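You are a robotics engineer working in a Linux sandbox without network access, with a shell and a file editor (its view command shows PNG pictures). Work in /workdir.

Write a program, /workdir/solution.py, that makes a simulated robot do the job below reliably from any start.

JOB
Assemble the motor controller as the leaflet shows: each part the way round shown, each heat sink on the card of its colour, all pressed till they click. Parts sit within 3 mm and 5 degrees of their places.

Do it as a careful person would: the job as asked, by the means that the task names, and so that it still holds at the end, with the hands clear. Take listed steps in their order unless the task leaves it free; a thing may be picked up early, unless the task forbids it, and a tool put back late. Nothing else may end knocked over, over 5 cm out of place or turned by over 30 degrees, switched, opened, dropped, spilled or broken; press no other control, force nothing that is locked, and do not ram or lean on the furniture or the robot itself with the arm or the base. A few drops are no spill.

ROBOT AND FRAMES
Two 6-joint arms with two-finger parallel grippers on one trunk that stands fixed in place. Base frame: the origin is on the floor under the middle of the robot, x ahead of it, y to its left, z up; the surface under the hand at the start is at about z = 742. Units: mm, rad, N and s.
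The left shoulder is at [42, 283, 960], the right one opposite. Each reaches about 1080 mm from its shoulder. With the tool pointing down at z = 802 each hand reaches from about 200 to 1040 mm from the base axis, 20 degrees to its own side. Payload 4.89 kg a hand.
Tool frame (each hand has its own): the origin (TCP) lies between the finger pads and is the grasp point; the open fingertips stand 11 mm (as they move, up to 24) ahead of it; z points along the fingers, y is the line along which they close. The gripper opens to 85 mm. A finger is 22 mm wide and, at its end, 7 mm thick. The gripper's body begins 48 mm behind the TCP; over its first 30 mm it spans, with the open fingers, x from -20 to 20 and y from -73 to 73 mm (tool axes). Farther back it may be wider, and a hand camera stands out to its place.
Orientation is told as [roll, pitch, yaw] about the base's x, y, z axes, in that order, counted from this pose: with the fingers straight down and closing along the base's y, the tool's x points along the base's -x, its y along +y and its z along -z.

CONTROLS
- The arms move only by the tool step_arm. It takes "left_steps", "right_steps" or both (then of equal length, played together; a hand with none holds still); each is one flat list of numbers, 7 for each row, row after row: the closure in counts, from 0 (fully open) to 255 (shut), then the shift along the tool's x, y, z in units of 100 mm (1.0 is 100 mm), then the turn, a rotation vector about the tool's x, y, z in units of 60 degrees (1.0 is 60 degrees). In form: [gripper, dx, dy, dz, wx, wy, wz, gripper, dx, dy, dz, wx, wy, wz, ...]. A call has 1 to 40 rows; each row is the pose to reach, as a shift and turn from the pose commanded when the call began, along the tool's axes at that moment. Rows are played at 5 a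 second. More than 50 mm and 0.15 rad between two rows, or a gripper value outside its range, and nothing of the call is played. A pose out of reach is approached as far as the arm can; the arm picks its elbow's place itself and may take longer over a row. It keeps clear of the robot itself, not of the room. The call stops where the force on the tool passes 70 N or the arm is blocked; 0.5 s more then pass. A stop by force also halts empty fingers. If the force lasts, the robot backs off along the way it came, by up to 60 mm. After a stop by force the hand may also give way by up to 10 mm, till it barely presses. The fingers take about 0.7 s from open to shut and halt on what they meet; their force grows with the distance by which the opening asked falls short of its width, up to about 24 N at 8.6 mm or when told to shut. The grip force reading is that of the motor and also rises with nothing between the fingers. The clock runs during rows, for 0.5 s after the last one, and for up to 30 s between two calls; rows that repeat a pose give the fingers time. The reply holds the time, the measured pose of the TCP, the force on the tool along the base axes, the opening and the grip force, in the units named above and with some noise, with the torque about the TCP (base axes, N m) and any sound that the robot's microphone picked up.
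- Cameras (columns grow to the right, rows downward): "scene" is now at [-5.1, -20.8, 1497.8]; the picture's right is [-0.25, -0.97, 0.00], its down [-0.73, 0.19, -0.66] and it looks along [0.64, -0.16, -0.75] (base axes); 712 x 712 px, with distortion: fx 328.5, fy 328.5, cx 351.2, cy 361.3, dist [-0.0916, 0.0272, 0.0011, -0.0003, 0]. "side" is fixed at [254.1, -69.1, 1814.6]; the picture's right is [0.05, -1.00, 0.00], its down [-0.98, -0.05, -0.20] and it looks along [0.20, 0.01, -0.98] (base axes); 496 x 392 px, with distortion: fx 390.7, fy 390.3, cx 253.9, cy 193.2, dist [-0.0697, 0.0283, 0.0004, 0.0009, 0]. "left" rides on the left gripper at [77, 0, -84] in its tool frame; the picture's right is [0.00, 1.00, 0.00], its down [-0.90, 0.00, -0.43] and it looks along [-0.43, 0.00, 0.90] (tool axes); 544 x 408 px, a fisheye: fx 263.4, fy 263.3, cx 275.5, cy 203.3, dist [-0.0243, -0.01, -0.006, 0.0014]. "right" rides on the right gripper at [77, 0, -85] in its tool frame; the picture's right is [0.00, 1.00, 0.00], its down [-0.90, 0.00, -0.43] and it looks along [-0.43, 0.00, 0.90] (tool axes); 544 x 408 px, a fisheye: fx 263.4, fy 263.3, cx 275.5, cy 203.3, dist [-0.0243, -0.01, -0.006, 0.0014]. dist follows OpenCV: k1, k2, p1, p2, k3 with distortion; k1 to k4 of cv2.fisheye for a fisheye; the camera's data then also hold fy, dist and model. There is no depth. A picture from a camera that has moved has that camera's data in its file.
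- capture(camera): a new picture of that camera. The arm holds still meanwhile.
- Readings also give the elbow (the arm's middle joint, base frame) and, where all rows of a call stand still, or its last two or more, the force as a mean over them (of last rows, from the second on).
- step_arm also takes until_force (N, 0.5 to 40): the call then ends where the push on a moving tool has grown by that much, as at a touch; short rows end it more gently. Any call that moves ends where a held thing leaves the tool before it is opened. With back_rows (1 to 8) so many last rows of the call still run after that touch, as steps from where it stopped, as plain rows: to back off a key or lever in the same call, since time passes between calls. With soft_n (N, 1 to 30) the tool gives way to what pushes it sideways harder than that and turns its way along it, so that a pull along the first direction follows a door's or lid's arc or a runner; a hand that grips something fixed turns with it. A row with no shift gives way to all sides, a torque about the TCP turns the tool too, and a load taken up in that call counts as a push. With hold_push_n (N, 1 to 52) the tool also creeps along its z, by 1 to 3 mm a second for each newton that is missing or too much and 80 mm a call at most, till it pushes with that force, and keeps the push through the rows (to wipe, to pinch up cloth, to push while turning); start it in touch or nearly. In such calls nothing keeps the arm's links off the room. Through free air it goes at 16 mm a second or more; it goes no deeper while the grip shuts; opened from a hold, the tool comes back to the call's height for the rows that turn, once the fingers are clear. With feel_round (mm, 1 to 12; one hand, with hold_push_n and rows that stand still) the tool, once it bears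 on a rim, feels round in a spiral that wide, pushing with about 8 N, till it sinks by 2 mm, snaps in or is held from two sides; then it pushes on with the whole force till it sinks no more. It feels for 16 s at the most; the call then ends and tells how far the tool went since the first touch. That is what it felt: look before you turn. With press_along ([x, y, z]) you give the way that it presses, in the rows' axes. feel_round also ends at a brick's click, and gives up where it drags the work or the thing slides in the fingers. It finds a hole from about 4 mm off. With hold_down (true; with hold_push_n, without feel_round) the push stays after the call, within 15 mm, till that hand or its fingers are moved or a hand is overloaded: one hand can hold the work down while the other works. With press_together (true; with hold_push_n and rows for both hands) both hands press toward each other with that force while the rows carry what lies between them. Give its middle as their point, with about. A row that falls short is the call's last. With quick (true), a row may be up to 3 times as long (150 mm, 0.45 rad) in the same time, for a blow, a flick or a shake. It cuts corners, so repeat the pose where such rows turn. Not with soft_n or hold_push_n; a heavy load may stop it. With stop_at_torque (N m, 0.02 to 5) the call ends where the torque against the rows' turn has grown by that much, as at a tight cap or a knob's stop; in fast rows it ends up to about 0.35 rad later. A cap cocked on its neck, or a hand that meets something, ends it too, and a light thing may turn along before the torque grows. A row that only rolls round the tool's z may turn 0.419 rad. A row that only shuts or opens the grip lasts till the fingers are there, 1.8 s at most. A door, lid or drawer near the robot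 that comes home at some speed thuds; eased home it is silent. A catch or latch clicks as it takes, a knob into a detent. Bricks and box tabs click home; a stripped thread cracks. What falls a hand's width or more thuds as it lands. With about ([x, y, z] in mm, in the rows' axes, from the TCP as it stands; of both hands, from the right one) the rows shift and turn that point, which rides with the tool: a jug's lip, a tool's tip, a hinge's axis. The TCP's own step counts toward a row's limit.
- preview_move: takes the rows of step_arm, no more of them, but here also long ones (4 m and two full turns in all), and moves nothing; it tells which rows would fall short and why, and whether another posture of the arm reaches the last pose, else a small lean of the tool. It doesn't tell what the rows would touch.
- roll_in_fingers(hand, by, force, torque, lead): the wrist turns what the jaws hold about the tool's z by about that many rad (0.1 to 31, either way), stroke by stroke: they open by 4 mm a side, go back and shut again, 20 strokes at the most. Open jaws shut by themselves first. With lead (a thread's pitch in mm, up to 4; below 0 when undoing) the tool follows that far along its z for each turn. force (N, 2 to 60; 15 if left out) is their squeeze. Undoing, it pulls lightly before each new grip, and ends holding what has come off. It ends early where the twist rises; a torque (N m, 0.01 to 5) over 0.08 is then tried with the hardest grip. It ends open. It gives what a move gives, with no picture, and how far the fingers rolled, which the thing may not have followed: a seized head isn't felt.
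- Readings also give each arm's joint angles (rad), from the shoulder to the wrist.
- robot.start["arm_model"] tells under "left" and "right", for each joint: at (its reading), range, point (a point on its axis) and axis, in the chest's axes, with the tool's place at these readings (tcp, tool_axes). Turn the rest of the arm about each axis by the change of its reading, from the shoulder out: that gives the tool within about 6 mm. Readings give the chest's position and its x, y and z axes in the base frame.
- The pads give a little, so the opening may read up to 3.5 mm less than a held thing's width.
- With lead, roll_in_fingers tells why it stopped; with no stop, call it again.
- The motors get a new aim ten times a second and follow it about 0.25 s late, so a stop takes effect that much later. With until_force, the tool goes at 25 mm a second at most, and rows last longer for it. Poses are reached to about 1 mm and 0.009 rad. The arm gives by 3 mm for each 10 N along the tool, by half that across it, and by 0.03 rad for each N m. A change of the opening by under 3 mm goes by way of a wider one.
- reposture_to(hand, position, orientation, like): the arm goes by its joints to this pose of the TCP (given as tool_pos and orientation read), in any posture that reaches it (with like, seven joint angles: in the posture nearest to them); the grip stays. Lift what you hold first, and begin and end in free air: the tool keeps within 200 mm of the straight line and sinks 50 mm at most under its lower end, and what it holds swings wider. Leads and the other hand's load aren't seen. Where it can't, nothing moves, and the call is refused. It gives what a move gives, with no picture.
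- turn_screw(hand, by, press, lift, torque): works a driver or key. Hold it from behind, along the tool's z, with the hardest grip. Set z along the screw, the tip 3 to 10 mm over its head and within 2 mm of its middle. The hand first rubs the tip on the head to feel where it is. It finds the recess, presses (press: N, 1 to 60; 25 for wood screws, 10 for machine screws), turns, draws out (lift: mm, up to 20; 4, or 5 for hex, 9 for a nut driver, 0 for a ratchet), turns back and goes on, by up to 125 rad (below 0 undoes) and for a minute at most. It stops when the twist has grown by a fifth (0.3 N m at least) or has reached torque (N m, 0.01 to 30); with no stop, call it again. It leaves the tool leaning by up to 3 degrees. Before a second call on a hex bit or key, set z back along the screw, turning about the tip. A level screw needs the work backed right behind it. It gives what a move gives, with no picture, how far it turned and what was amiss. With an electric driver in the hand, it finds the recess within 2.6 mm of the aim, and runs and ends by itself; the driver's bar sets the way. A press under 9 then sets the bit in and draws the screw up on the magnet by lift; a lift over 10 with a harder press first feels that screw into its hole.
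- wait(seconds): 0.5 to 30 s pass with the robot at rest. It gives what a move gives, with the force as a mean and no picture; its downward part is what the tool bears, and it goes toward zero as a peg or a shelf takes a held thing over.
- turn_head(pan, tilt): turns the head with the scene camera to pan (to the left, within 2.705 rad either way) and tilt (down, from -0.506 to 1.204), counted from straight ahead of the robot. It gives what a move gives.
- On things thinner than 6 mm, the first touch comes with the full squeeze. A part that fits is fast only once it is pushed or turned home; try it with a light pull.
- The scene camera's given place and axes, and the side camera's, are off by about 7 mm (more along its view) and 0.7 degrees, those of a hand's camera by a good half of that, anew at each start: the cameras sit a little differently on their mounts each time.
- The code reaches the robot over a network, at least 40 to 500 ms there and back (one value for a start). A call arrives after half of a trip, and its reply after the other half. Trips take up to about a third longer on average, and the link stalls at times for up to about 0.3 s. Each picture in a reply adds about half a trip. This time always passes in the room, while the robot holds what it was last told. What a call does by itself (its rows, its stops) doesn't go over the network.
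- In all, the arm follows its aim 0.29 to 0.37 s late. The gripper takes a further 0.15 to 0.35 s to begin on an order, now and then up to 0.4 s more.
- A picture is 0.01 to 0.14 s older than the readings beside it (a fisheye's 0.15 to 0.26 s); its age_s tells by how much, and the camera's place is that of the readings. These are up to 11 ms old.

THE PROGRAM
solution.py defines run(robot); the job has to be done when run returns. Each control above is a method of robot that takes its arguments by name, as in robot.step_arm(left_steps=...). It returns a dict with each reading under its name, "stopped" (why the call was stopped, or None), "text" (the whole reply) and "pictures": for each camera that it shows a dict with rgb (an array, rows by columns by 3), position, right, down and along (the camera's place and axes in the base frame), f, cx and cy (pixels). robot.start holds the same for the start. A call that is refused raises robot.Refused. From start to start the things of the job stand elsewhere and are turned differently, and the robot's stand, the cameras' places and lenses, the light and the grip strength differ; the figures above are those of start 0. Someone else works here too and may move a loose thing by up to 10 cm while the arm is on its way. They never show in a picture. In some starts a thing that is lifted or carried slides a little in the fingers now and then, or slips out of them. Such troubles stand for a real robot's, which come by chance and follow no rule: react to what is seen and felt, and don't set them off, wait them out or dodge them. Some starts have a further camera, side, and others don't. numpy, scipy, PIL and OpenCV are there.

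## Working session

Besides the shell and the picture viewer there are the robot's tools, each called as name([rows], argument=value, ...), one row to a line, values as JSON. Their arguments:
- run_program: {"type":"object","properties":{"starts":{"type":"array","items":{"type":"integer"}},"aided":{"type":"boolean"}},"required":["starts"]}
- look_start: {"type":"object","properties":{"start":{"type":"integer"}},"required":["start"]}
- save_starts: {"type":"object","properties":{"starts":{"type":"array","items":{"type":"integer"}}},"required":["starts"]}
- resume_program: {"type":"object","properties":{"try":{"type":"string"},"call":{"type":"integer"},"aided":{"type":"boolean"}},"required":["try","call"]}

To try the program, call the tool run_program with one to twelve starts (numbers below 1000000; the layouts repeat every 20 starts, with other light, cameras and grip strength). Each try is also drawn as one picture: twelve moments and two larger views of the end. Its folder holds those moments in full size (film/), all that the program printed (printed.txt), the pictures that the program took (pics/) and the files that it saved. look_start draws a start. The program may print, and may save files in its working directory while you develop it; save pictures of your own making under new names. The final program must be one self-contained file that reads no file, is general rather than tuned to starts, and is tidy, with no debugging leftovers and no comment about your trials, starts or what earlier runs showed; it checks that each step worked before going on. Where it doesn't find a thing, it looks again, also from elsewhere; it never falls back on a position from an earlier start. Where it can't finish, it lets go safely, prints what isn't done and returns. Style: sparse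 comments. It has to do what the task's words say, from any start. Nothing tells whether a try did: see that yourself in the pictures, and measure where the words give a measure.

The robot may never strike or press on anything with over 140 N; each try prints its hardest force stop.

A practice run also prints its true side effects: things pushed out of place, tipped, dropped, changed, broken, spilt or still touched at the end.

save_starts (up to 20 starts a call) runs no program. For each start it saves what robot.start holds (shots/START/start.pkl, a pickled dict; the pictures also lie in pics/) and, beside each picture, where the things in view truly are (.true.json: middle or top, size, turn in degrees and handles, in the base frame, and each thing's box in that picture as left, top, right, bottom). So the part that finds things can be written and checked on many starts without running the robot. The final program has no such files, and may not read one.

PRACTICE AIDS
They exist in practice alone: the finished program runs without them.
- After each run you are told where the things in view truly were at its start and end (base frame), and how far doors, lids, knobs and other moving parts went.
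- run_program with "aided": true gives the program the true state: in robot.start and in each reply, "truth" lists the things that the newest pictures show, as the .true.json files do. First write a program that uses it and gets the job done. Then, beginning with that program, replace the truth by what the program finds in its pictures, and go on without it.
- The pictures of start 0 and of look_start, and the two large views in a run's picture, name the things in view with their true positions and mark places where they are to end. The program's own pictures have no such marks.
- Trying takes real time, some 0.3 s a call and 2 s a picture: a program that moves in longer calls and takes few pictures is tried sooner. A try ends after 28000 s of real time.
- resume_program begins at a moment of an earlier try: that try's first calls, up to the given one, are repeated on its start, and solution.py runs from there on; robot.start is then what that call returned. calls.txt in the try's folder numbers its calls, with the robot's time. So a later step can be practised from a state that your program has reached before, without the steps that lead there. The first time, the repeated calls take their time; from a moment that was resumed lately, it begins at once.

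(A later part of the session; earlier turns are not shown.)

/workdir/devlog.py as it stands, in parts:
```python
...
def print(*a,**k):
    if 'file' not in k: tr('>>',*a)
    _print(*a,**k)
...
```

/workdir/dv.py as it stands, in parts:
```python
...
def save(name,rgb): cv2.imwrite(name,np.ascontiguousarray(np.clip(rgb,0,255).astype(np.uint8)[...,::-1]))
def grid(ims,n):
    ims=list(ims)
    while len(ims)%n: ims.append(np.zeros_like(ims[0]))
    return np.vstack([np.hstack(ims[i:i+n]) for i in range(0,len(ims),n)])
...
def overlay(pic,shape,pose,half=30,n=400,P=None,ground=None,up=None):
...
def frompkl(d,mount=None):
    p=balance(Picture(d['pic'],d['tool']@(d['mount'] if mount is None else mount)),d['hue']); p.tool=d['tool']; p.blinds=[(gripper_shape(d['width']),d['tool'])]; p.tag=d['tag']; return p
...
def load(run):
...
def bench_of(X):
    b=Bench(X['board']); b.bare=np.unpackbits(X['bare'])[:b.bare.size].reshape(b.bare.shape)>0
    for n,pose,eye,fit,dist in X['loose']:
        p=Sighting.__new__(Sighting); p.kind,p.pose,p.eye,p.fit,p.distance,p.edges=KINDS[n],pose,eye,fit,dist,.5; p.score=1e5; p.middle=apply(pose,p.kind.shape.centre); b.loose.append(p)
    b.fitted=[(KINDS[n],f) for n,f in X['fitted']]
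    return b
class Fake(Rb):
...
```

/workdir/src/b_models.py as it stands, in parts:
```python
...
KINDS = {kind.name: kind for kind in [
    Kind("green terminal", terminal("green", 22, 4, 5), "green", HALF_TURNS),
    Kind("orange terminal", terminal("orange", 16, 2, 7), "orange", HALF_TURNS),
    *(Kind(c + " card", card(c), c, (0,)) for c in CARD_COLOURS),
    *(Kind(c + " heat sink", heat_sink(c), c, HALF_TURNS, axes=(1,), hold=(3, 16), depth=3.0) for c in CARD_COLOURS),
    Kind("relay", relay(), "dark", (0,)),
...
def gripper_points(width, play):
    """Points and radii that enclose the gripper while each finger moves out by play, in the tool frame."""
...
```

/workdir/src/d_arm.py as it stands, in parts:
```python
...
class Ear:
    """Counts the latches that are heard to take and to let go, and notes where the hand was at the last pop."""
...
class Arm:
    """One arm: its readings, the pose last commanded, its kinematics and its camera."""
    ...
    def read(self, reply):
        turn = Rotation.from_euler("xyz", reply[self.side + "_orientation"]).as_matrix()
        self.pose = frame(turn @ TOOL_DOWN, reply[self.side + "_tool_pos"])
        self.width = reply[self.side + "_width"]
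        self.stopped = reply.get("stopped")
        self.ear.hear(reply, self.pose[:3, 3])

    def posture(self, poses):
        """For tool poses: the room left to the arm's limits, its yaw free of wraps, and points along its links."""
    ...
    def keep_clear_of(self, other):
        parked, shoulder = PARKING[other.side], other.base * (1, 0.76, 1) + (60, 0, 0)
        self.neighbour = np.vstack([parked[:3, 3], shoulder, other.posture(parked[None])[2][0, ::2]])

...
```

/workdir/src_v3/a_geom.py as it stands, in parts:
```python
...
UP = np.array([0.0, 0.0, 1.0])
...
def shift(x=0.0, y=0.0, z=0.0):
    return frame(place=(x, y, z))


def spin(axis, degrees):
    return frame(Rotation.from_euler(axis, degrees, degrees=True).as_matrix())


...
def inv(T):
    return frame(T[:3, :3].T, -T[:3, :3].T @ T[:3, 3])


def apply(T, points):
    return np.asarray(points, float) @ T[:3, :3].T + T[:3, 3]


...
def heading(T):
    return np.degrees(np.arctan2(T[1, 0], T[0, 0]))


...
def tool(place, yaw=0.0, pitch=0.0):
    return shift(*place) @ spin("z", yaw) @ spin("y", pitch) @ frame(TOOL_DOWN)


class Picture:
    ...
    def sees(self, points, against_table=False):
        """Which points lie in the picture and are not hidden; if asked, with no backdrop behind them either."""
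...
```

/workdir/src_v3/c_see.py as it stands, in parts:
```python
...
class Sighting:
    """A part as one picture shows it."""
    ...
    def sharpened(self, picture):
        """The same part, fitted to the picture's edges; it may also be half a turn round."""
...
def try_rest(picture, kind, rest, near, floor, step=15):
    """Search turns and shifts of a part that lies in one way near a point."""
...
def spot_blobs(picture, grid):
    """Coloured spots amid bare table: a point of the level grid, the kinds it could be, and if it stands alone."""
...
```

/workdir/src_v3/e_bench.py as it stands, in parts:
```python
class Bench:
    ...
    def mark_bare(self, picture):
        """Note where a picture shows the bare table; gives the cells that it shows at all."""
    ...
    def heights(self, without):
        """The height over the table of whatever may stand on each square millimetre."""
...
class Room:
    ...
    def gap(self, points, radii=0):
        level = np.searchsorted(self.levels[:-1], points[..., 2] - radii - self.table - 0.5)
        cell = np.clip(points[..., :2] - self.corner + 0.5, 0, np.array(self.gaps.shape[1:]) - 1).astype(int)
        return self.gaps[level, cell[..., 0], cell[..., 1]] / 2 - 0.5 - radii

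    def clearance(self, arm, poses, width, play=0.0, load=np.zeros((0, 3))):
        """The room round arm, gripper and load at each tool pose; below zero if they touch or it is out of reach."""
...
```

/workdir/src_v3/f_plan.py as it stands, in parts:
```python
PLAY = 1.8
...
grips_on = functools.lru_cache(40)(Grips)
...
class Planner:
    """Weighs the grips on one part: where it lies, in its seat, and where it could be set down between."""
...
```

```bash
cd /workdir && grep -n "plan \|TROUBLE\|clear_away\|stray\|suspects" runs/036_start103/trace.txt | sed 's/  */ /g' | cut -c1-170 | sed -n 8,40p; cat > t34.py <<'EOF'
from dv import *
LOG,X=load('036_start103'); b=bench_of(X)
P=np.array([897,-381,752.])
ims=[]
for i,d in enumerate(LOG):
    p=frompkl(d); r=np.linalg.norm(p.eye-P)
    if r<420 and p.sees(P[None])[0] and i>10: ims.append((r,i,overlay(p,None,None,90,300,P=P,up=np.array([1.,0,0])))); 
print([(int(r),i) for r,i,_ in ims])
ims=[x[2] for x in ims[:8]]
h=b.heights(None); h=np.uint8(np.clip(h*3,0,255))[::-1,::-1]; h=cv2.cvtColor(h,cv2.COLOR_GRAY2RGB)
c=(P[:2]-b.corner).astype(int); cv2.circle(h,(h.shape[1]-c[1],h.shape[0]-c[0]),12,(255,0,0),2)
save('v.png',np.vstack([grid(ims,4),h[:600]]))
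EOF
python t34.py
```

```text
38: 168 #59 plan [ 381.3 -203.4 752.2] fit 1.00 e 0.83 d 198 up 1.00 yaw 62 right direct sc 1.95 w 22 lean 0/0 tip [-0. 0. 11.5]
85: 473 #159 pic 49 suspects right 
86: 484 #161 pic 50 suspects right 
87: 500 #163 pic 51 suspects right 
88: 500 #163 suspects green terminal [array([ 625.5, -161.5, 781.7])]
93: 535 #172 stray [ 623.5 -153.5 774.7] [ 623.6 -156.5 768.7] [-0.9 0. -0.5] fit -0.29
133: 838 #260 clear_away None
134: 838 #260 plan [ 896.1 -381.9 752.2] fit 0.60 e 0.50 d 273 up 1.00 yaw 25 None
136: 849 #262 >> TROUBLE no room to grip the green terminal
137: 849 #262 clear_away None
138: 849 #262 plan [ 896.7 -381.2 752.2] fit 0.69 e 0.85 d 231 up 1.00 yaw 24 None
140: 862 #264 >> TROUBLE no room to grip the green terminal
150: 951 #287 pic 106 suspects right 
151: 960 #289 pic 107 suspects right 
152: 969 #291 pic 108 suspects right 
153: 969 #291 suspects green terminal [array([ 665.5, -129.5, 781.7]), array([ 645.5, -113.5, 756.7]), array([665.5, -93.5, 781.7])]
158: 992 #299 stray [ 641.5 -127.5 756.7] [ 635. -144.4 737.4] [-0.9 -0.4 0. ] fit -0.32
163:1030 #309 stray [ 629.5 -109.5 744.7] [ 621.6 -106.9 772.5] [ 1. -0.1 -0. ] fit -0.33
168:1051 #317 stray [ 641.5 -115.5 753.7] [ 626.1 -114.1 771. ] [-0.9 0.1 -0.4] fit -0.29
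169:1061 #319 pic 121 suspects right 
170:1075 #321 pic 122 suspects right 
171:1083 #323 pic 123 suspects right 
172:1095 #325 pic 124 suspects right 
173:1108 #327 pic 125 suspects right 
174:1120 #329 pic 126 suspects right 
175:1138 #332 pic 127 suspects right 
176:1145 #334 pic 128 suspects right 
177:1160 #337 pic 129 suspects right 
178:1177 #340 pic 130 suspects right 
179:1177 #340 suspects green terminal [array([ 541.5, -289.5, 769.7]), array([ 669.5, -201.5, 781.7]), array([ 649.5, -181.5, 756.7])]
184:1198 #348 stray [ 551.5 -267.5 747.7] [ 553.2 -259.1 730.7] [ 0.9 -0.1 -0.4] fit -0.48
189:1228 #357 stray [ 651.5 -179.5 771.7] [ 628.5 -167.7 736.7] [-0.1 0.5 -0.9] fit -0.28
194:1248 #365 stray [ 625.5 -159.5 771.7] [ 623.9 -158.8 776.8] [0.3 0.1 0.9] fit -0.26
[(216, 11), (335, 12), (342, 22), (379, 31), (417, 34), (391, 36), (408, 72), (389, 75), (263, 85), (313, 89), (273, 94), (231, 95), (245, 96), (384, 98), (404, 111), (397, 123), (244, 126), (364, 135)]
```

View /workdir/v.png

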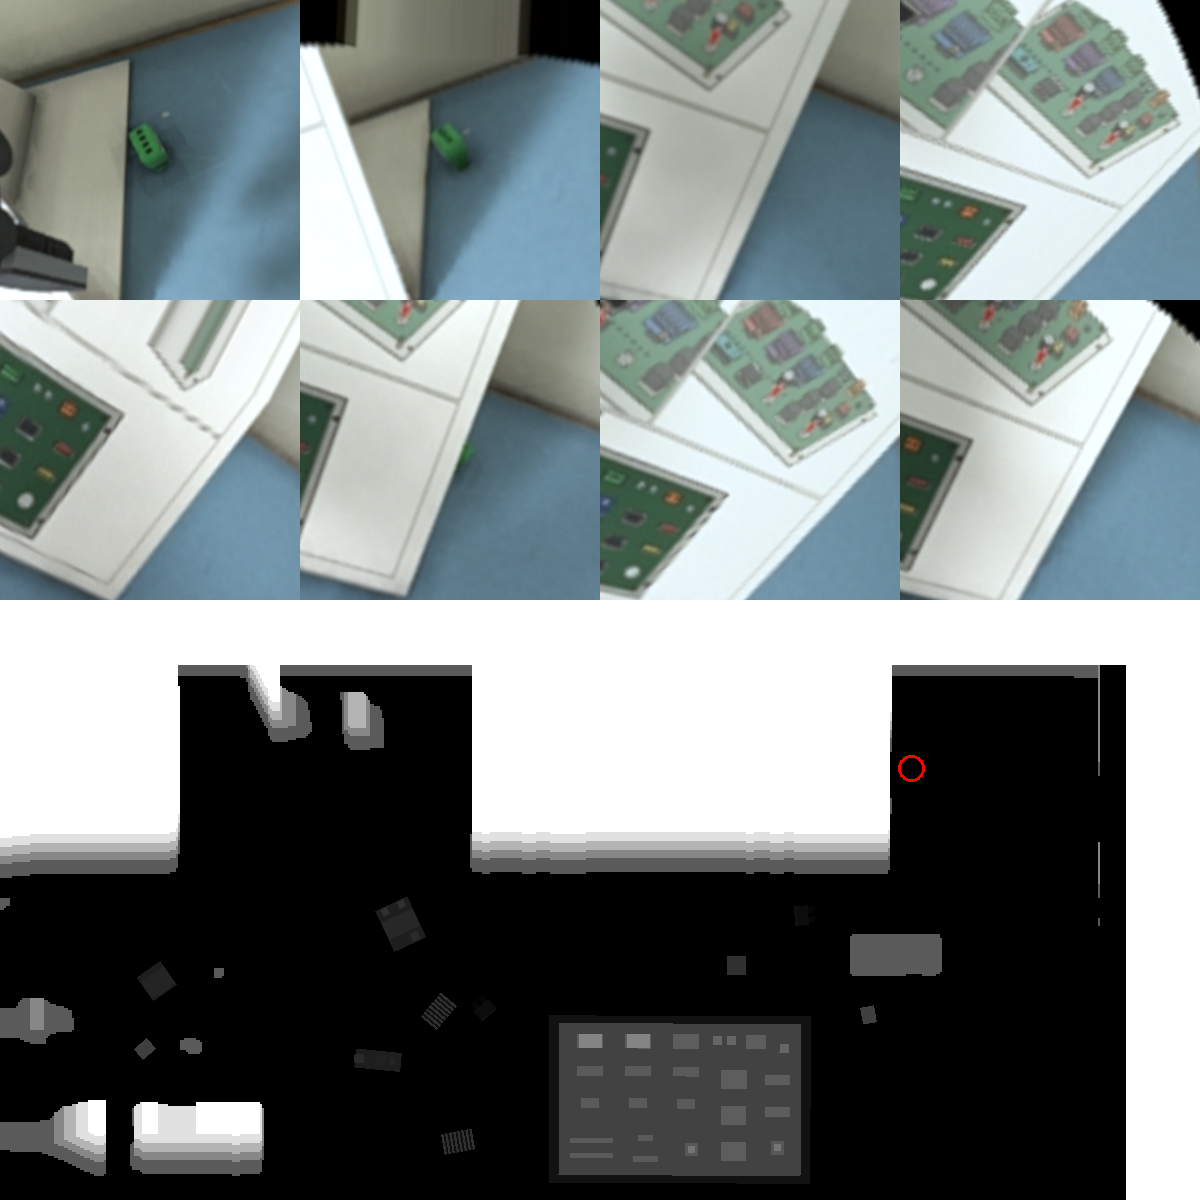

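```bash
cd /workdir && cat > t35.py <<'EOF'
from dv import *
LOG,X=load('036_start103'); b=bench_of(X)
k=KINDS['green terminal']
p=Sighting.__new__(Sighting); p.kind=k; p.pose=shift(896.7,-381.2,b.table)@spin('z',24); p.eye=frompkl(LOG[95]).eye; p.fit=.69; p.middle=apply(p.pose,k.shape.centre); p.distance=230; p.edges=.8
b.loose=[q for q in b.loose if q.kind is not k]+[p]
rb=Fake(103,False); ear=Ear(); R,L=Arm(rb,'right',ear),Arm(rb,'left',ear); R.keep_clear_of(L); L.keep_clear_of(R); R.calibrated=True
pl=Planner(b,p,[R,L]); room=pl.room
h=b.heights(p); c=(p.middle[:2]-b.corner).astype(int); print(h[c[0],c[1]-230:c[1]+30:5]); print(h[c[0]:c[0]+130:5,c[1]])
best=[]
for axis in (0,1):
  for tilt in [None]+list(itertools.product((0,-18,18),repeat=2)):
    g=grips_on(k,axis,tilt); poses=p.pose@g.poses
    lean=np.degrees(np.arccos(np.clip(-poses[:,2,2],-1,1))); poses=poses[lean<72]; lean=lean[lean<72]
    reach,_,links=R.posture(poses); lk=room.gap(links,R.girth).min(1)
    pts,rad=gripper_points(g.width,PLAY); G=room.gap(pts@poses[:,:3,:3].mT+poses[:,None,:3,3],rad); gr=G.min(1)
    m=np.min([reach,lk,gr],0); i=m.argmax()
    print(axis,tilt,'best %.1f reach %.0f links %.0f grip %.1f lean %.0f'%(m[i],reach[i],lk[i],gr[i],lean[i]),pts[G[i].argmin()],poses[i,:3,0],'| grip-only best %.1f'%gr.max(),'n',(gr>=1).sum())
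for n,kind in KINDS.items():
    if 'purple' in n or 'blue' in n or 'yellow' in n: continue
    out=[]
    for r in kind.rests:
        cs=apply(r,kind.shape.corners); com=apply(r,kind.weight_centre); on=cs[cs[:,2]<0.25]
        m=cv2.pointPolygonTest(cv2.convexHull(np.float32(on[:,:2]-com[:2])),(0,0),True)
        out.append('%s %.0f°'%(np.round(r[2,:3],2),np.degrees(np.arctan2(m,com[2]))))
    print(n,kind.weight_centre,*out,sep='\n    ')
EOF
python t35.py
```

```text
[2000. 2000. 2000. 2000.    0.    0.    0.    0.    0.    0.    0.    0.    0.    0.    0.    0.    0.    0.    0.    0.    0.    0.    0.    0.    0.    0.    0.    0.    0.    0.    0.    0.    0.
    0.    0.    0.    0.    0.    0.    0.    0.    0.    0.    0.    0.    0.    0.    0.    0.    0.    0.  195.]
[   0.    0.    0.    0.    0.    0.    0.    0.    0.    0.    0.    0.    0.    0.    0.    0.    0.    0.    0.   30.   30. 2000. 2000. 2000. 2000. 2000.]
0 None best -8.5 reach 57 links -8 grip -8.5 lean 7 [ -46.    0. -105.] [ 0.4  -0.91 -0.13] | grip-only best 4.5 n 106
0 (0, 0) best -8.5 reach 57 links -8 grip -8.5 lean 7 [ -46.    0. -105.] [ 0.4  -0.91 -0.13] | grip-only best 6.5 n 160
0 (0, -18) best -22.5 reach 67 links -22 grip -8.5 lean 15 [-46.   0. -87.] [ 0.1  -0.96 -0.26] | grip-only best 10.5 n 142
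0 (0, 18) best -10.5 reach 31 links -10 grip -8.5 lean 15 [ -43.23  -15.73 -105.  ] [ 0.65 -0.72 -0.26] | grip-only best -5.5 n 0
0 (-18, 0) best -8.5 reach 142 links -7 grip -8.5 lean 18 [ -43.23  -15.73 -105.  ] [ 0.41 -0.91  0.  ] | grip-only best 4.5 n 33
0 (-18, -18) best -19.5 reach 151 links -20 grip -8.5 lean 18 [ -46.    0. -105.] [ 0.1  -0.99 -0.  ] | grip-only best 6.5 n 20
0 (-18, 18) best -10.5 reach 86 links -10 grip -8.5 lean 18 [-43.23 -15.73 -87.  ] [ 0.67 -0.74  0.  ] | grip-only best 1.5 n 4
0 (18, 0) best -49.5 reach -29 links -50 grip -8.5 lean 23 [ -46.    0. -130.] [ 0.32 -0.91 -0.25] | grip-only best -7.5 n 0
0 (18, -18) best -34.5 reach -13 links -34 grip -8.5 lean 18 [ -46.    0. -130.] [ 0.1  -0.99  0.  ] | grip-only best 3.5 n 41
0 (18, 18) best -52.5 reach -41 links -52 grip -11.5 lean 23 [ 80.   0. -90.] [ 0.59 -0.77 -0.25] | grip-only best -8.5 n 0
1 None best -8.5 reach 162 links -4 grip -8.5 lean 22 [ -35.24   29.57 -105.  ] [-0.84 -0.38 -0.38] | grip-only best -5.5 n 0
1 (0, 0) best -8.5 reach 158 links -7 grip -8.5 lean 22 [ -35.24   29.57 -105.  ] [-0.84 -0.38 -0.38] | grip-only best -5.5 n 0
1 (0, -18) best -5.5 reach 228 links 6 grip -5.5 lean 45 [-15.    29.78 -19.9 ] [-0.7  -0.07 -0.71] | grip-only best -5.5 n 0
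1 (0, 18) best -8.5 reach 122 links -6 grip -8.5 lean 15 [-43.23  15.73 -87.  ] [-0.72 -0.65 -0.26] | grip-only best 2.5 n 5
1 (-18, 0) best -5.5 reach 230 links 6 grip -5.5 lean 48 [-15.    20.04 -19.88] [-0.56 -0.49 -0.67] | grip-only best -5.5 n 0
1 (-18, -18) best -8.5 reach 218 links -6 grip -8.5 lean 48 [-46.   0. -87.] [-0.68 -0.29 -0.67] | grip-only best -8.5 n 0
1 (-18, 18) best -8.5 reach 207 links 0 grip -8.5 lean 35 [-43.23  15.73 -87.  ] [-0.54 -0.69 -0.48] | grip-only best -3.5 n 0
1 (18, 0) best -30.5 reach 31 links -30 grip -6.5 lean 18 [-23.    39.84 -87.  ] [-0.91 -0.41  0.  ] | grip-only best 2.5 n 10
1 (18, -18) best -32.5 reach 221 links -32 grip -25.5 lean 48 [ 80.   0. -90.] [-0.73  0.14 -0.67] | grip-only best -5.5 n 0
1 (18, 18) best -19.5 reach 13 links -20 grip -8.5 lean 18 [-43.23  15.73 -87.  ] [-0.74 -0.67 -0.  ] | grip-only best 0.5 n 0
green terminal
    [ 0.    0.   11.58]
    [0. 0. 1.] 21°
    [-1.  0.  0.] 18°
    [0. 1. 0.] 29°
    [ 0.   -0.02 -1.  ] 13°
orange terminal
    [ 0.    0.   11.65]
    [0. 0. 1.] 21°
    [-1.  0.  0.] 25°
    [0. 1. 0.] 29°
    [-0.03  0.   -1.  ] 14°
red card
    [0.24 1.58 9.05]
    [0. 0. 1.] 44°
    [0.   0.92 0.38] 2°
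    [ 0.   -0.92  0.38] 6°
    [ 0.   -0.98 -0.2 ] 8°
    [ 0.    0.07 -1.  ] 42°
red heat sink
    [0.   0.   7.65]
    [0. 0. 1.] 53°
    [1. 0. 0.] 27°
    [0. 1. 0.] 37°
    [-0.  0. -1.] 50°
relay
    [ 0.    0.   17.67]
    [0. 0. 1.] 16°
    [-1.  0.  0.] 36°
    [0. 1. 0.] 50°
    [ 0. -1.  0.] 50°
    [1. 0. 0.] 36°
    [ 0.    0.03 -1.  ] 23°
red fuse
    [ 0.   0.  12.5]
    [0.   1.   0.05] 70°
    [-1.    0.    0.02] 13°
    [-0.  0. -1.] 21°
display
    [ 0.   -1.64  8.8 ]
    [0. 0. 1.] 42°
    [0.   0.97 0.26] 14°
    [ 0.   -0.97  0.26] 14°
    [-0.  0. -1.] 71°
processor
    [-1.86  0.    8.44]
    [0. 0. 1.] 43°
    [0.   0.99 0.15] 9°
    [ 0.   -0.99  0.15] 9°
    [ 0. -1.  0.] 10°
    [0. 1. 0.] 10°
    [-0.07  0.   -1.  ] 36°
knob
    [0.   0.   7.99]
    [0. 0. 1.] 48°
    [0. 1. 0.] 42°
    [-0.  0. -1.] 48°
```

```bash
cd /workdir && sed -n '1,7p' t35.py > t36.py && cat >> t36.py <<'EOF'
pts=gripper_points(5,0)[0]
for place in ((920,-383),(920,-389),(897,-400)):
  print(place)
  for pitch in range(-50,51,10):
    row=[]
    for yaw in range(0,360,15):
        hand=tool((0,0,0),yaw,pitch); z=b.table+1-apply(hand,pts)[:,2].min()
        row.append(room.clearance(R,(shift(*place,z)@hand)[None],5)[0])
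    print('%4d'%pitch,' '.join('%4.0f'%v for v in row))
print(R.offset,R.hand,R.link)
EOF
python t36.py
```

```text
(920, -383)
 -50  -26  -16  -52  -52  -52  -52  -52  -52  -74 -115 -146 -165 -172 -167 -149 -119  -79  -52  -52  -52  -52  -52  -52  -46
 -40  -28   -8  -38  -52  -52  -52  -52  -52  -52  -81 -108 -124 -130 -126 -111  -85  -52  -52  -52  -52  -52  -52  -52  -52
 -30  -30  -12  -24  -44  -52  -52  -52  -52  -52  -52  -68  -82  -86  -83  -71  -52  -52  -52  -52  -52  -52  -52  -52  -48
 -20  -30  -16   -8  -22  -34  -42  -44  -42  -36  -36  -50  -52  -52  -52  -52  -52  -52  -52  -52  -52  -52  -52  -52  -42
 -10  -30  -24  -18  -12   -8   -8  -10   -8   -8  -12  -18  -24  -30  -42  -52  -52  -52  -52  -52  -52  -52  -52  -46  -38
   0  -30  -30  -30  -30  -30  -30  -30  -30  -30  -30  -30  -30  -30  -30  -30  -30  -30  -30  -30  -30  -30  -30  -30  -30
  10  -30  -42  -52  -52  -52  -52  -52  -52  -52  -52  -46  -38  -30  -24  -18  -12   -8   -8  -10   -8   -8  -12  -18  -24
  20  -52  -52  -52  -52  -52  -52  -52  -52  -52  -52  -52  -42  -30  -16   -8  -22  -34  -42  -44  -42  -36  -36  -50  -52
  30  -86  -83  -71  -52  -52  -52  -52  -52  -52  -52  -52  -48  -30  -12  -24  -44  -52  -52  -52  -52  -52  -52  -68  -82
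  40 -130 -126 -111  -85  -52  -52  -52  -52  -52  -52  -52  -52  -28   -8  -38  -52  -52  -52  -52  -52  -52  -81 -108 -124
  50 -172 -167 -149 -119  -79  -52  -52  -52  -52  -52  -52  -46  -26  -16  -52  -52  -52  -52  -52  -52  -74 -115 -146 -165
(920, -389)
 -50  -20  -20  -52  -52  -52  -52  -52  -52  -74 -116 -146 -165 -172 -166 -148 -118  -77  -52  -52  -52  -52  -52  -52  -45
 -40  -22  -12  -44  -52  -52  -52  -52  -52  -52  -82 -108 -124 -130 -125 -110  -84  -52  -52  -52  -52  -52  -52  -52  -46
 -30  -24   -6  -28  -50  -52  -52  -52  -52  -52  -52  -68  -82  -86  -82  -70  -52  -52  -52  -52  -52  -52  -52  -52  -42
 -20  -24  -10  -12  -28  -38  -46  -50  -48  -42  -36  -50  -52  -52  -52  -52  -52  -52  -52  -52  -52  -52  -52  -48  -36
 -10  -24  -18  -12   -6  -10  -14  -14  -14  -10   -6  -12  -18  -24  -36  -46  -52  -52  -52  -52  -52  -52  -48  -40  -32
   0  -24  -24  -24  -24  -24  -24  -24  -24  -24  -24  -24  -24  -24  -24  -24  -24  -24  -24  -24  -24  -24  -24  -24  -24
  10  -24  -36  -46  -52  -52  -52  -52  -52  -52  -48  -40  -32  -24  -18  -12   -6  -10  -14  -14  -14  -10   -6  -12  -18
  20  -52  -52  -52  -52  -52  -52  -52  -52  -52  -52  -48  -36  -24  -10  -12  -28  -38  -46  -50  -48  -42  -36  -50  -52
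  30  -86  -82  -70  -52  -52  -52  -52  -52  -52  -52  -52  -42  -24   -6  -28  -50  -52  -52  -52  -52  -52  -52  -68  -82
  40 -130 -125 -110  -84  -52  -52  -52  -52  -52  -52  -52  -46  -22  -12  -44  -52  -52  -52  -52  -52  -52  -82 -108 -124
  50 -172 -166 -148 -118  -77  -52  -52  -52  -52  -52  -52  -45  -20  -20  -52  -52  -52  -52  -52  -52  -74 -116 -146 -165
(897, -400)
 -50   -6  -30  -52  -52  -52  -52  -52  -52  -54  -94 -124 -142 -148 -142 -124  -93  -52  -52  -52  -52  -52  -50  -34  -20
 -40   -4  -22  -52  -52  -52  -52  -52  -52  -52  -60  -86 -101 -107 -101  -85  -60  -52  -52  -52  -52  -52  -52  -40  -24
 -30   -9  -12  -36  -52  -52  -52  -52  -52  -52  -52  -52  -58  -63  -58  -52  -52  -52  -52  -52  -52  -52  -52  -46  -26
 -20  -12   -4  -22  -36  -48  -52  -52  -52  -50  -40  -28  -36  -40  -36  -52  -52  -52  -52  -52  -52  -52  -46  -36  -25
 -10  -12   -6   -4  -12  -18  -22  -24  -22  -20  -14   -6  -10  -12  -24  -36  -44  -52  -52  -46  -44  -42  -36  -28  -19
   0  -12  -12  -12  -12  -12  -12  -12  -12  -12  -12  -12  -12  -12  -12  -12  -12  -12  -12  -12  -12  -12  -12  -12  -12
  10  -12  -24  -36  -44  -52  -52  -46  -44  -42  -36  -28  -19  -12   -6   -4  -12  -18  -22  -24  -22  -20  -14   -6   -6
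  20  -40  -36  -52  -52  -52  -52  -52  -52  -52  -46  -36  -25  -12   -4  -22  -36  -48  -52  -52  -52  -50  -40  -28  -36
  30  -63  -58  -52  -52  -52  -52  -52  -52  -52  -52  -46  -26   -9  -12  -36  -52  -52  -52  -52  -52  -52  -52  -52  -58
  40 -107 -101  -85  -60  -52  -52  -52  -52  -52  -52  -40  -24   -8  -22  -52  -52  -52  -52  -52  -52  -52  -60  -86 -101
  50 -148 -142 -124  -93  -52  -52  -52  -52  -52  -50  -34  -20  -10  -30  -52  -52  -52  -52  -52  -52  -54  -94 -124 -142
[  0.   138.03 138.03   7.     6.97 133.95 133.99] 242.00095 99.94954999999995
```

```bash
cd /workdir && cat > t37.py <<'EOF'
from dv import *
LOG,X=load('036_start103'); b=bench_of(X); k=KINDS['green terminal']
P=np.array([897,-381,752.])
for i in (11,12,85,89,94,95,96,126):
    p=frompkl(LOG[i]); b.mark_bare(p); floor=b.cells+b.table*UP
    bl=[(near,[q.name for q in kinds],alone) for near,kinds,alone in spot_blobs(p,floor+10*UP) if np.linalg.norm(near-P)<30]
    s=try_rest(p,k,k.rests[0],P,b.table); s2=s.sharpened(p)
    print(i,LOG[i]['tag'],bl,'fit %.2f share %.2f -> %.2f e %.2f d %.0f'%(s.fit,s.share,s2.fit,s2.edges,s.distance),s.middle,heading(s.pose))
EOF
python t37.py; grep -v "  reach" runs/036_start116/trace.txt | grep -A32 -m1 "===== purple heat" | sed 's/  */ /g' | cut -c1-170;  grep -v "  reach\| pic " runs/036_start116/trace.txt | grep -A40 -m1 "does not click" | sed 's/  */ /g' | cut -c1-170
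```

```text
11 look_about [(array([ 885.5 , -375.5 ,  751.69]), ['relay', 'display'], np.True_), (array([ 885.5 , -375.5 ,  751.69]), ['relay', 'display', 'knob'], np.True_), (array([ 901.5 , -377.5 ,  751.69]), ['green terminal', 'processor'], np.True_)] fit 0.49 share 1.00 -> 0.48 e 0.66 d 216 [ 896.68 -381.9   752.24] 25.0
12 approach [] fit 0.61 share 1.00 -> 0.63 e 0.58 d 334 [ 895.91 -382.33  752.24] 25.0
85 search [(array([ 889.5 , -373.5 ,  751.69]), ['relay', 'display'], np.True_), (array([ 889.5 , -373.5 ,  751.69]), ['relay', 'display', 'knob'], np.True_), (array([ 899.5 , -379.5 ,  751.69]), ['green terminal', 'processor'], np.True_)] fit 0.55 share 1.00 -> 0.64 e 0.81 d 264 [ 897.37 -381.83  752.24] 19.999999999999996
89 search [] fit 0.06 share 1.00 -> 0.03 e 0.40 d 303 [ 893.29 -365.89  752.24] 95.0
94 search [(array([ 887.5 , -373.5 ,  751.69]), ['relay', 'display'], np.True_), (array([ 885.5 , -373.5 ,  751.69]), ['relay', 'display', 'knob'], np.False_), (array([ 899.5 , -383.5 ,  751.69]), ['green terminal', 'processor'], np.True_)] fit 0.63 share 1.00 -> 0.63 e 0.69 d 273 [ 896.75 -382.31  752.24] 25.0
95 <genexpr> [(array([ 891.5 , -371.5 ,  751.69]), ['relay', 'display'], np.True_), (array([ 891.5 , -371.5 ,  751.69]), ['relay', 'display', 'knob'], np.True_), (array([ 897.5 , -381.5 ,  751.69]), ['green terminal', 'processor'], np.True_)] fit 0.50 share 1.00 -> 0.64 e 0.85 d 231 [ 896.37 -381.53  752.24] 25.0
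96 <genexpr> [(array([ 885.5 , -371.5 ,  751.69]), ['relay', 'display'], np.True_), (array([ 897.5 , -391.5 ,  751.69]), ['relay', 'display'], np.True_), (array([ 897.5 , -391.5 ,  751.69]), ['relay', 'display', 'knob'], np.True_), (array([ 897.5 , -377.5 ,  751.69]), ['green terminal', 'processor'], np.True_)] fit -0.10 share 1.00 -> -0.09 e 0.14 d 254 [ 896.83 -358.9   752.24] 0.0
126 suspects [] fit -0.32 share 1.00 -> -0.33 e 0.04 d 248 [ 915.39 -383.37  752.24] 119.99999999999999
 878 #326 ===== purple heat sink (-42, 12, 10.5) cpu 258 338
 878 #326 plan [477.2 -67.3 750. ] fit 0.94 e 0.50 d 356 up 1.00 yaw 105 right direct sc 1.74 w 20 lean 0/0 tip [0. 0. 8.5]
 881 #328 pic 89 approach right 
 881 #328 plan [477.2 -70.6 750. ] fit 0.94 e 0.82 d 199 up 1.00 yaw 103 right direct sc 1.74 w 20 lean 0/0 tip [ 0. -0. 8.5]
 892 #332 unti=5 [477. -70.8 774.7] F [-0.4 -0.4 0.3] w 32.3 
 894 #333 picked w 19.5
 898 #337 pic 90 insert right 
 898 #337 grip moved [-1. 0.3 0.1] [-0.4 -0.4 0.6] q 0.79
 905 #341 unti=4 [ 627.3 -158.8 810.7] F [ 0. -0.7 0.1] w 19.5 touch 
 912 #342 hold=14 feel=3 [ 625.2 -157.3 808.3] F [ 0.7 -0.6 3. ] w 19.5 it sank and bears again, or is held from two sides [[-1.7, 1.3, 0.4]]
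 921 #343 hold=20 feel=3 [ 624. -157. 808.] F [-0.5 0.3 2.9] w 19.5 it sank and bears again, or is held from two sides [[-1.2, 0.0, 0.3]]
 925 #346 board q 0.65
 931 #349 unti=6 [ 628.7 -157.6 815.6] F [-0.4 0.2 1.6] w 0.1 touch 
 933 #350 hold=20 [ 628.7 -157.9 815.1] F [-0.9 1. 19.6] w 0.1 
 935 #351 hold=35 [ 629.3 -157.7 814.6] F [-4.7 -0.7 35. ] w 0.1 
 936 #352 >> TROUBLE the purple heat sink does not click
 940 #355 pic 91 look_about right 
 945 #357 pic 92 search right 
 950 #359 pic 93 search right 
 954 #361 pic 94 search right 
 958 #363 pic 95 search right 
 969 #365 pic 96 search right 
 983 #368 pic 97 search right 
 996 #371 pic 98 search right 
1003 #373 pic 99 search right 
1008 #375 pic 100 search right 
1013 #377 pic 101 search right 
1019 #379 pic 102 search right 
1024 #381 pic 103 search right 
1028 #383 pic 104 search right 
1035 #385 pic 105 search right 
1048 #388 pic 106 search left 
1052 #390 pic 107 search left 
 936 #352 >> TROUBLE the purple heat sink does not click
1166 #424 suspects purple heat sink [array([ 611.5, -131.5, 770. ]), array([ 631.5, -159.5, 782. ])]
1192 #432 stray [ 625.5 -155.5 781. ] [ 622.7 -153.8 783.5] [ 0.9 -0.2 0.4] fit 0.53
1192 #432 clear_away right sc 0.49 w 26 lean 32 tilt 18 at [ 610.6 -153. 802.8] to [425.5 -41.5] up [1. 0. 0.]
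1217 #438 unti=5 [ 610.9 -153.7 804.3] F [ 0.6 -0.1 0.3] w 30.8 
1218 #439 unti=5 [ 611.2 -153.5 802.9] F [-0.5 -2.3 2. ] w 30.8 
1220 #440 picked w 30.2
1236 #445 unti=2 [425.5 -68.8 763.4] F [-0.2 1.2 0.8] w 30.2 touch 
1245 #450 plan [425. -40. 750.] fit 0.81 e 0.68 d 182 up -1.00 yaw -177 right table [ 385.5 -131.5] up 0.00 sc 0.98 w 20 lean 22/68 tip [-3.5 -0. 10.2]
1254 #452 plan [425.4 -40.1 750. ] fit 1.00 e 0.91 d 192 up 1.00 yaw 2 right direct sc 1.72 w 20 lean 0/0 tip [-0. 0. 8.5]
1268 #458 unti=5 [424.7 -39.9 774.7] F [ 0. -0.5 0.5] w 32.8 
1270 #459 picked w 19.7
1277 #463 grip moved [-1. -0. 0.5] [-0.1 -0.8 0.3] q 0.91
1280 #465 unti=4 [ 627. -158. 808.] F [ 0.1 -0.1 0.1] w 19.7 snap touch 
1282 #466 hold=14 [ 627. -158. 807.9] F [-3.7 -1.2 14.4] w 19.7 
1287 #469 board q 0.67
1287 #469 ===== blue heat sink (6, 12, 10.5) cpu 358 416
1287 #469 plan [522.4 -3.4 750. ] fit 0.97 e 0.50 d 358 up 1.00 yaw 70 right direct sc 1.74 w 20 lean 0/0 tip [0. 0. 8.5]
1290 #471 plan [523.2 -2.9 750. ] fit 1.00 e 0.86 d 198 up 1.00 yaw 73 right direct sc 1.74 w 20 lean 0/0 tip [0. 0. 8.5]
1300 #475 unti=5 [522.5 -2.7 775.2] F [-0.2 -0.1 -0.1] w 32.3 
1302 #476 picked w 19.4
1308 #480 grip moved [-0.8 -0.1 -0.5] [-0.4 0.4 0.5] q 0.91
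1314 #484 unti=4 [ 627.3 -206.5 808.8] F [ 0. -1. 0.8] w 19.4 snap touch 
1317 #485 hold=14 [ 627.2 -206.4 808.4] F [-4.9 -1.3 14.7] w 19.4 
1321 #488 board q 0.66
1321 #488 ===== relay (54, 20, 1) cpu 362 470
1321 #488 plan [ 485. -128. 756.1] fit 1.00 e 0.99 d 179 up 1.00 yaw -161 right direct sc 2.03 w 16 lean 0/0 tip [ 0. -0. 11.]
1325 #490 plan [ 485.3 -127.9 756.1] fit 0.99 e 0.83 d 198 up 1.00 yaw -162 right direct sc 2.05 w 16 lean 0/0 tip [ 0. -0. 11.]
1338 #496 unti=5 [ 485. -129.4 777.6] F [-0.2 0.1 -0.4] w 28.4 
1340 #497 picked w 15.9
1346 #501 grip moved [-0.8 0. 0.7] [ 0. 1.4 -0. ] q 0.69
1352 #505 unti=4 [ 635. -255.6 806.6] F [ 1.1 0.3 -2.4] w 15.9 touch 
1354 #506 hold=14 [ 634.9 -255.6 801.5] F [0.8 2.2 9.8] w 15.9 
1357 #507 hold=20 [ 634.8 -255.5 800.1] F [-1.1 2.3 18.7] w 15.9 snap 
1362 #510 board q 0.81
1362 #510 ===== relay (54, -16, 1) cpu 366 474
1362 #510 plan [ 704.1 -582.8 756.1] fit 0.87 e 0.50 d 283 up 1.00 yaw -75 right direct sc 1.11 w 16 lean 30/30 tip [ 5.2 -0. 21. ]
1366 #513 plan [ 703.4 -581.9 756.1] fit 1.00 e 0.96 d 207 up 1.00 yaw -78 right direct sc 1.12 w 16 lean 30/30 tip [ 5.2 -0. 21. ]
1376 #517 unti=5 [ 701.7 -574.8 784.8] F [0.3 0. 0.2] w 28.6 
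1378 #518 picked w 16.0
1384 #522 grip moved [ 0.6 0. -0.8] [-0. -1.4 0. ] q 0.83
```

```bash
cd /workdir && cat > t38.py <<'EOF'
import pickle,glob,re
for f in sorted(glob.glob('runs/03[56]_*/log.pkl')):
    LOG,X=pickle.load(open(f,'rb'))
    t=[x for d in LOG[-3:] for x in (d['truth'] or []) if 'processor' in x['name']]
    if not t or 'knob' not in LOG[-1]['part']: continue
    tr=open(f.replace('log.pkl','trace.txt')).read(); s=tr[tr.index('===== processor'):tr.index('===== knob')]
    print(f[5:18],{k:v for k,v in t[-1].items() if k not in('name','box')}, 'board z %.1f'%X['board'][2,3])
    for l in s.split('\n'):
        if 'unti=4' in l or 'hold=' in l or 'moved' in l: print('     ',re.sub(' +',' ',l)[:110])
    print('     ',[l for l in s.split('\n') if 'plan' in l][-1][-50:])
EOF
python t38.py | head -90
```

```text
035_start12/l {'centre': [565.0, -61.0, 775.0], 'size': [46.0, 18.0, 14.0], 'yaw': -89.0, 'tilt': 1, 'foot_top_z': [767.0, 782.0]} board z 763.8
       815 #380 grip moved [ 0.1 0.2 -0.3] [ 0.1 -0.4 0.2] q 0.73
       820 #383 unti=4 [565.2 -61.9 802.1] F [ 0.4 -0.3 -1. ] w 18.0 touch 
       832 #384 hold=14 feel=1.5 [564.8 -61.5 798.2] F [ 0.2 0.7 -0.2] w 18.0 snap it sank and bears again, or is he
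       direct sc 1.53 w 18 lean 0/0 tip [-0.  -0.   6.3]
035_start33/l {'centre': [565.0, -111.0, 775.0], 'size': [46.0, 18.0, 14.0], 'yaw': -90.0, 'tilt': 4, 'foot_top_z': [766.0, 784.0]} board z 763.8
       826 #382 grip moved [-0. 0.1 -0.6] [-0.1 -3.8 -0.1] q 0.71
       832 #386 unti=4 [ 565. -112.8 802.8] F [-0.7 0.4 -0.4] w 17.8 touch 
       846 #387 hold=14 feel=1.5 [ 565.1 -113.6 797.8] F [-0.5 -0.3 1.3] w 17.8 snap it sank and bears again, or is 
       direct sc 1.34 w 18 lean 0/0 tip [ 0.  -0.   6.3]
035_start35/l {'centre': [615.0, -111.0, 775.0], 'size': [46.0, 18.0, 14.0], 'yaw': -89.0, 'tilt': 1, 'foot_top_z': [767.0, 782.0]} board z 763.6
      1096 #475 grip moved [-0.5 0.1 0.1] [ 0. 0.3 -0.1] q 0.73
      1101 #478 unti=4 [ 615.4 -112.1 801.9] F [-2. 1.6 -1.4] w 18.2 touch 
      1114 #479 hold=14 feel=1.5 [ 614.9 -112. 797.2] F [0. 0.3 0.4] w 18.2 snap it sank and bears again, or is held
       direct sc 1.54 w 18 lean 0/0 tip [-0.  -0.   6.3]
035_start62/l {'centre': [615.0, -61.0, 775.0], 'size': [46.0, 18.0, 14.0], 'yaw': -90.0, 'tilt': 1, 'foot_top_z': [767.0, 782.0]} board z 763.8
      1137 #455 grip moved [ 0.5 -0. -0.1] [-0.1 0.6 0.1] q 0.64
      1141 #457 unti=4 [616.8 -60.9 804.2] F [0.2 0.6 0.9] w 18.1 touch 
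      1151 #458 hold=14 feel=1.5 [615. -61.8 798.8] F [ 0.1 -0.3 -0.8] w 18.1 snap it sank and bears again, or is he
       direct sc 1.52 w 18 lean 0/0 tip [-0.  -0.   6.3]
035_start65/l {'centre': [565.0, -61.0, 774.0], 'size': [46.0, 18.0, 14.0], 'yaw': -90.0, 'tilt': 2, 'foot_top_z': [766.0, 782.0]} board z 763.8
      1013 #421 grip moved [-0.4 0.1 -0.4] [0. 1. 0.3] q 0.76
      1020 #425 unti=4 [565.1 -62.7 803.5] F [-3.1 -0.2 0. ] w 17.9 touch 
      1033 #426 hold=14 feel=1.5 [564.5 -63.3 797.3] F [0.5 0.4 0.5] w 17.9 snap it sank and bears again, or is held
       direct sc 1.51 w 18 lean 0/0 tip [-0.  -0.   6.3]
035_start67/l {'centre': [615.0, -61.0, 774.0], 'size': [46.0, 18.0, 14.0], 'yaw': -91.0, 'tilt': 1, 'foot_top_z': [767.0, 782.0]} board z 763.4
       850 #411 grip moved [-0.2 0.4 -0.4] [0. 1.4 0.6] q 0.64
       856 #415 unti=4 [615.2 -63.1 801.9] F [-0.2 0.4 -1.1] w 18.0 touch 
       867 #416 hold=14 feel=1.5 [614.6 -62.9 798.8] F [0.4 1. 1.2] w 18.0 it sank and bears again, or is held from 
       869 #417 hold=20 [614.9 -62.9 796.8] F [-5.3 -2.2 19.4] w 18.0 snap 
       direct sc 1.52 w 18 lean 0/0 tip [ 0.  -0.   6.3]
036_start101/ {'centre': [565.0, -161.0, 773.0], 'size': [46.0, 18.0, 14.0], 'yaw': -90.0, 'tilt': 0, 'foot_top_z': [766.0, 780.0]} board z 763.3
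       845 #416 grip moved [ 0.1 0.2 -0. ] [0. 0.2 0.2] q 0.72
       848 #418 unti=4 [ 565.4 -161.9 803.7] F [-2.6 0.5 -0.2] w 17.9 touch 
       852 #419 hold=14 feel=1.5 [ 564.6 -161.8 797. ] F [-0.9 -0.5 0.1] w 17.9 snap it sank and bears again, or is 
       direct sc 1.54 w 18 lean 0/0 tip [ 0.  -0.   6.3]
036_start104/ {'centre': [615.0, -61.0, 774.0], 'size': [46.0, 18.0, 14.0], 'yaw': -91.0, 'tilt': 1, 'foot_top_z': [766.0, 781.0]} board z 763.7
      1029 #420 grip moved [-0.3 -0. -0.3] [-0. 0.7 0.3] q 0.74
      1036 #424 unti=4 [615.2 -63.5 804. ] F [-0.1 -0.5 0.4] w 18.2 touch 
      1047 #425 hold=14 feel=1.5 [614.7 -64.5 799.9] F [ 0.6 -0.5 1.3] w 18.2 it sank and bears again, or is held fr
      1050 #426 hold=20 [614.8 -64.2 797.8] F [-4.7 -0.7 19.1] w 18.2 snap 
      ght direct sc 1.54 w 18 lean 0/0 tip [0.  0.  6.3]
036_start106/ {'centre': [515.0, -61.0, 774.0], 'size': [46.0, 18.0, 14.0], 'yaw': -90.0, 'tilt': 1, 'foot_top_z': [766.0, 781.0]} board z 763.8
       898 #399 grip moved [-0.1 0.1 -0.3] [0. 0.7 0.4] q 0.67
       903 #402 unti=4 [514.9 -61. 802.3] F [-0.2 -0.2 -0.8] w 18.0 touch 
       912 #403 hold=14 feel=1.5 [514.9 -62.3 796.7] F [-0.1 0.2 0.1] w 18.0 snap it sank and bears again, or is hel
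       direct sc 1.54 w 18 lean 0/0 tip [ 0.  -0.   6.3]
036_start108/ {'centre': [565.0, -61.0, 775.0], 'size': [46.0, 18.0, 14.0], 'yaw': -90.0, 'tilt': 1, 'foot_top_z': [767.0, 782.0]} board z 763.4
       833 #372 grip moved [ 0.8 -0.1 -0.2] [0. 0.9 0.1] q 0.67
       836 #374 unti=4 [565. -60.8 803.7] F [-0.7 -0.7 -0.9] w 18.1 touch 
       849 #375 hold=14 feel=1.5 [565. -60.4 798.9] F [ 0.7 -0.3 0. ] w 18.1 snap it sank and bears again, or is hel
       direct sc 1.54 w 18 lean 0/0 tip [ 0.  -0.   6.3]
036_start109/ {'centre': [615.0, -61.0, 774.0], 'size': [46.0, 18.0, 14.0], 'yaw': -90.0, 'tilt': 2, 'foot_top_z': [766.0, 781.0]} board z 763.3
       841 #382 grip moved [-0.4 0. -0.1] [-0. 0.7 -0.1] q 0.71
       844 #384 unti=4 [615.4 -61.2 804.1] F [-2. 1.1 -0.6] w 17.9 touch 
       857 #385 hold=14 feel=1.5 [614. -62.1 797.4] F [-1.3 0. 1.7] w 17.9 snap it sank and bears again, or is held 
       direct sc 1.39 w 18 lean 0/0 tip [-0.   0.   6.3]
036_start111/ {'centre': [515.0, -61.0, 775.0], 'size': [46.0, 18.0, 14.0], 'yaw': -90.0, 'tilt': 2, 'foot_top_z': [767.0, 782.0]} board z 763.4
       737 #356 grip moved [ 0.2 -0.1 -0.6] [-0.1 -1.2 0.1] q 0.69
       740 #358 unti=4 [515.2 -62.9 802.1] F [-2.7 0.4 -0.5] w 17.8 touch 
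       744 #359 hold=14 feel=1.5 [514.7 -63.1 797.2] F [-0.3 0.4 1.7] w 17.8 snap it sank and bears again, or is hel
       direct sc 1.52 w 18 lean 0/0 tip [ 0.  -0.   6.3]
036_start114/ {'centre': [615.0, -111.0, 774.0], 'size': [46.0, 18.0, 14.0], 'yaw': -89.0, 'tilt': 3, 'foot_top_z': [766.0, 783.0]} board z 763.6
       866 #364 grip moved [ 0. 0.1 -0.8] [ 0.1 -2.8 0.1] q 0.60
       873 #368 unti=4 [ 614.7 -112. 802.9] F [-0.4 -0.2 -2. ] w 18.1 touch 
       884 #369 hold=14 feel=1.5 [ 614.3 -113.5 798.3] F [-1. 0.3 0.4] w 18.1 snap it sank and bears again, or is he
       direct sc 1.53 w 18 lean 0/0 tip [-0.  -0.   6.3]
036_start116/ {'centre': [565.0, -111.0, 772.0], 'size': [46.0, 18.0, 14.0], 'yaw': -90.0, 'tilt': 3, 'foot_top_z': [765.0, 780.0]} board z 763.6
      1635 #638 grip moved [-0.2 0.2 0.1] [-0. 0.7 -0.3] q 0.72
      1641 #642 unti=4 [ 567.4 -111. 801.7] F [ 1. -0.9 1.1] w 18.0 touch 
      1659 #643 hold=14 feel=1.5 [ 565. -111.5 796.9] F [-1.9 -0.2 9.2] w 18.0 [[-2.2, -0.3, -4.4]]
      1661 #644 hold=20 [ 565.1 -111.3 796.8] F [-3.6 -1. 23. ] w 18.0 
      1674 #652 hold=20 [ 566.3 -112.7 800.1] F [-4.8 -2.2 20. ] w 0.0 snap 
      ght direct sc 1.52 w 18 lean 0/0 tip [0.  0.  6.3]
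036_start119/ {'centre': [715.0, -61.0, 773.0], 'size': [46.0, 18.0, 14.0], 'yaw': -90.0, 'tilt': 1, 'foot_top_z': [766.0, 780.0]} board z 763.4
       958 #419 grip moved [ 0.2 0.1 -0.3] [-0. 1.5 0. ] q 0.76
       964 #423 unti=4 [715.2 -62.9 802.1] F [ 0.2 -0.4 -0.4] w 17.8 touch 
       982 #424 hold=14 feel=1.5 [715.4 -62.8 797.1] F [-8.7 -0.5 8.3] w 17.8 [[0.1, 0.1, -3.3]]
       984 #425 hold=20 [715.4 -62.7 797. ] F [-11.6 -1.8 19.6] w 17.8 
       998 #433 hold=20 [716.5 -61.9 800.4] F [-6.5 -2.7 21.1] w 0.0 snap 
       direct sc 1.51 w 18 lean 0/0 tip [-0.   0.   6.3]
036_start120/ {'centre': [515.0, -61.0, 774.0], 'size': [46.0, 18.0, 14.0], 'yaw': -90.0, 'tilt': 1, 'foot_top_z': [766.0, 781.0]} board z 763.7
       865 #393 grip moved [-0.3 0.1 -0.1] [0. 0.7 0.3] q 0.75
       868 #395 unti=4 [515.1 -62.7 803. ] F [ 0. 0.4 -1.1] w 17.9 touch 
       873 #396 hold=14 feel=1.5 [514.7 -62.7 797.2] F [0.4 0.7 2. ] w 17.9 snap it sank and bears again, or is held
       direct sc 1.53 w 18 lean 0/0 tip [ 0.  -0.   6.3]
```

```bash
cd /workdir && cat > t39.py <<'EOF'
import pickle,glob,re,collections,sys
import numpy as np
names=collections.Counter(); st=collections.defaultdict(list)
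for f in sorted(glob.glob('runs/%s_*/log.pkl'%sys.argv[1])):
    LOG,X=pickle.load(open(f,'rb')); last={}
    B=X['board']
    for d in LOG:
        for x in d['truth'] or []:
            names[x['name']]+=1
            c=np.linalg.inv(B)@np.r_[x['centre'],1]
            if abs(c[0])<120 and abs(c[1])<75 and c[2]>0: last[(x['name'],round(c[0]/8),round(c[1]/8))]=x
    for (n,_,_),x in last.items(): st[re.sub('red |purple |blue |yellow ','',n)].append((x['centre'][2],x.get('tilt')))
print(dict(names))
for n,v in st.items(): print(n,sorted(collections.Counter(v).items(),key=str))
EOF
python t39.py '03[56]'; python - <<'EOF'
import json,glob
f=sorted(glob.glob('/workdir/shots/0/pics/*.true.json'))[0]
j=json.load(open(f)); print(type(j),list(j)[:3] if isinstance(j,dict) else j[:1]); print({tuple(sorted(x)) for x in (j if isinstance(j,list) else j.get('things',[]))})
EOF
grep -n "" runs/035_start33/calls.txt | sed -n '386,394p' | cut -c1-150
```

```text
{'red driver card': 1245, 'red heat sink': 1245, 'purple driver card': 1245, 'purple heat sink': 1245, 'blue driver card': 1245, 'blue heat sink': 1245, 'green terminal block': 3735, 'orange terminal block': 1245, 'black relay': 3735, 'red blade fuse': 1245, 'yellow blade fuse': 1245, 'processor module': 1245}
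green terminal block [((775.0, 0), 53), ((791.0, 0), 1), ((791.0, 1), 1), ((794.0, 0), 1)]
orange terminal block [((775.0, 0), 17), ((792.0, 1), 1), ((794.0, 0), 1), ((794.0, 1), 1)]
driver card [((772.0, 0), 41), ((772.0, 1), 1), ((773.0, 0), 2), ((773.0, 1), 5), ((773.0, 2), 1), ((774.0, 27), 1), ((788.0, 0), 1), ((788.0, 1), 2), ((789.0, 1), 4), ((790.0, 0), 2), ((790.0, 1), 6), ((791.0, 1), 2), ((791.0, 4), 1), ((792.0, 1), 2)]
heat sink [((784.0, 0), 43), ((784.0, 1), 6), ((793.0, 0), 1), ((793.0, 1), 1), ((794.0, 0), 1), ((794.0, 1), 2), ((795.0, 0), 5), ((795.0, 1), 3), ((796.0, 0), 3), ((796.0, 1), 2), ((797.0, 0), 1)]
black relay [((779.0, 0), 14), ((779.0, 1), 21), ((779.0, 2), 8), ((779.0, 3), 3), ((779.0, 4), 1), ((780.0, 1), 1), ((792.0, 1), 1), ((795.0, 0), 1), ((796.0, 0), 2), ((796.0, 1), 3), ((797.0, 0), 2), ((797.0, 1), 2), ((798.0, 1), 1)]
blade fuse [((775.0, 0), 15), ((775.0, 1), 1), ((776.0, 0), 4), ((776.0, 1), 11), ((776.0, 2), 1), ((790.0, 1), 2), ((791.0, 1), 1), ((791.0, 2), 1), ((792.0, 0), 1), ((792.0, 1), 3), ((793.0, 1), 1)]
processor module [((772.0, 3), 1), ((773.0, 0), 1), ((773.0, 1), 1), ((774.0, 1), 4), ((774.0, 2), 2), ((774.0, 3), 1), ((775.0, 1), 4), ((775.0, 2), 1), ((775.0, 4), 1), ((788.0, 0), 1)]
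<class 'dict'> ['time_s', 'things']
{('box', 'centre', 'foot_top_z', 'name', 'size', 'tilt', 'yaw')}
386:386 831.7 s step_arm
387:387 846.1 s step_arm
388:388 847.1 s step_arm
389:389 848.9 s step_arm
390:390 850.0 s step_arm
391:391 852.3 s step_arm
392:392 854.4 s step_arm
393:393 854.5 s capture
394:394 858.1 s step_arm
```

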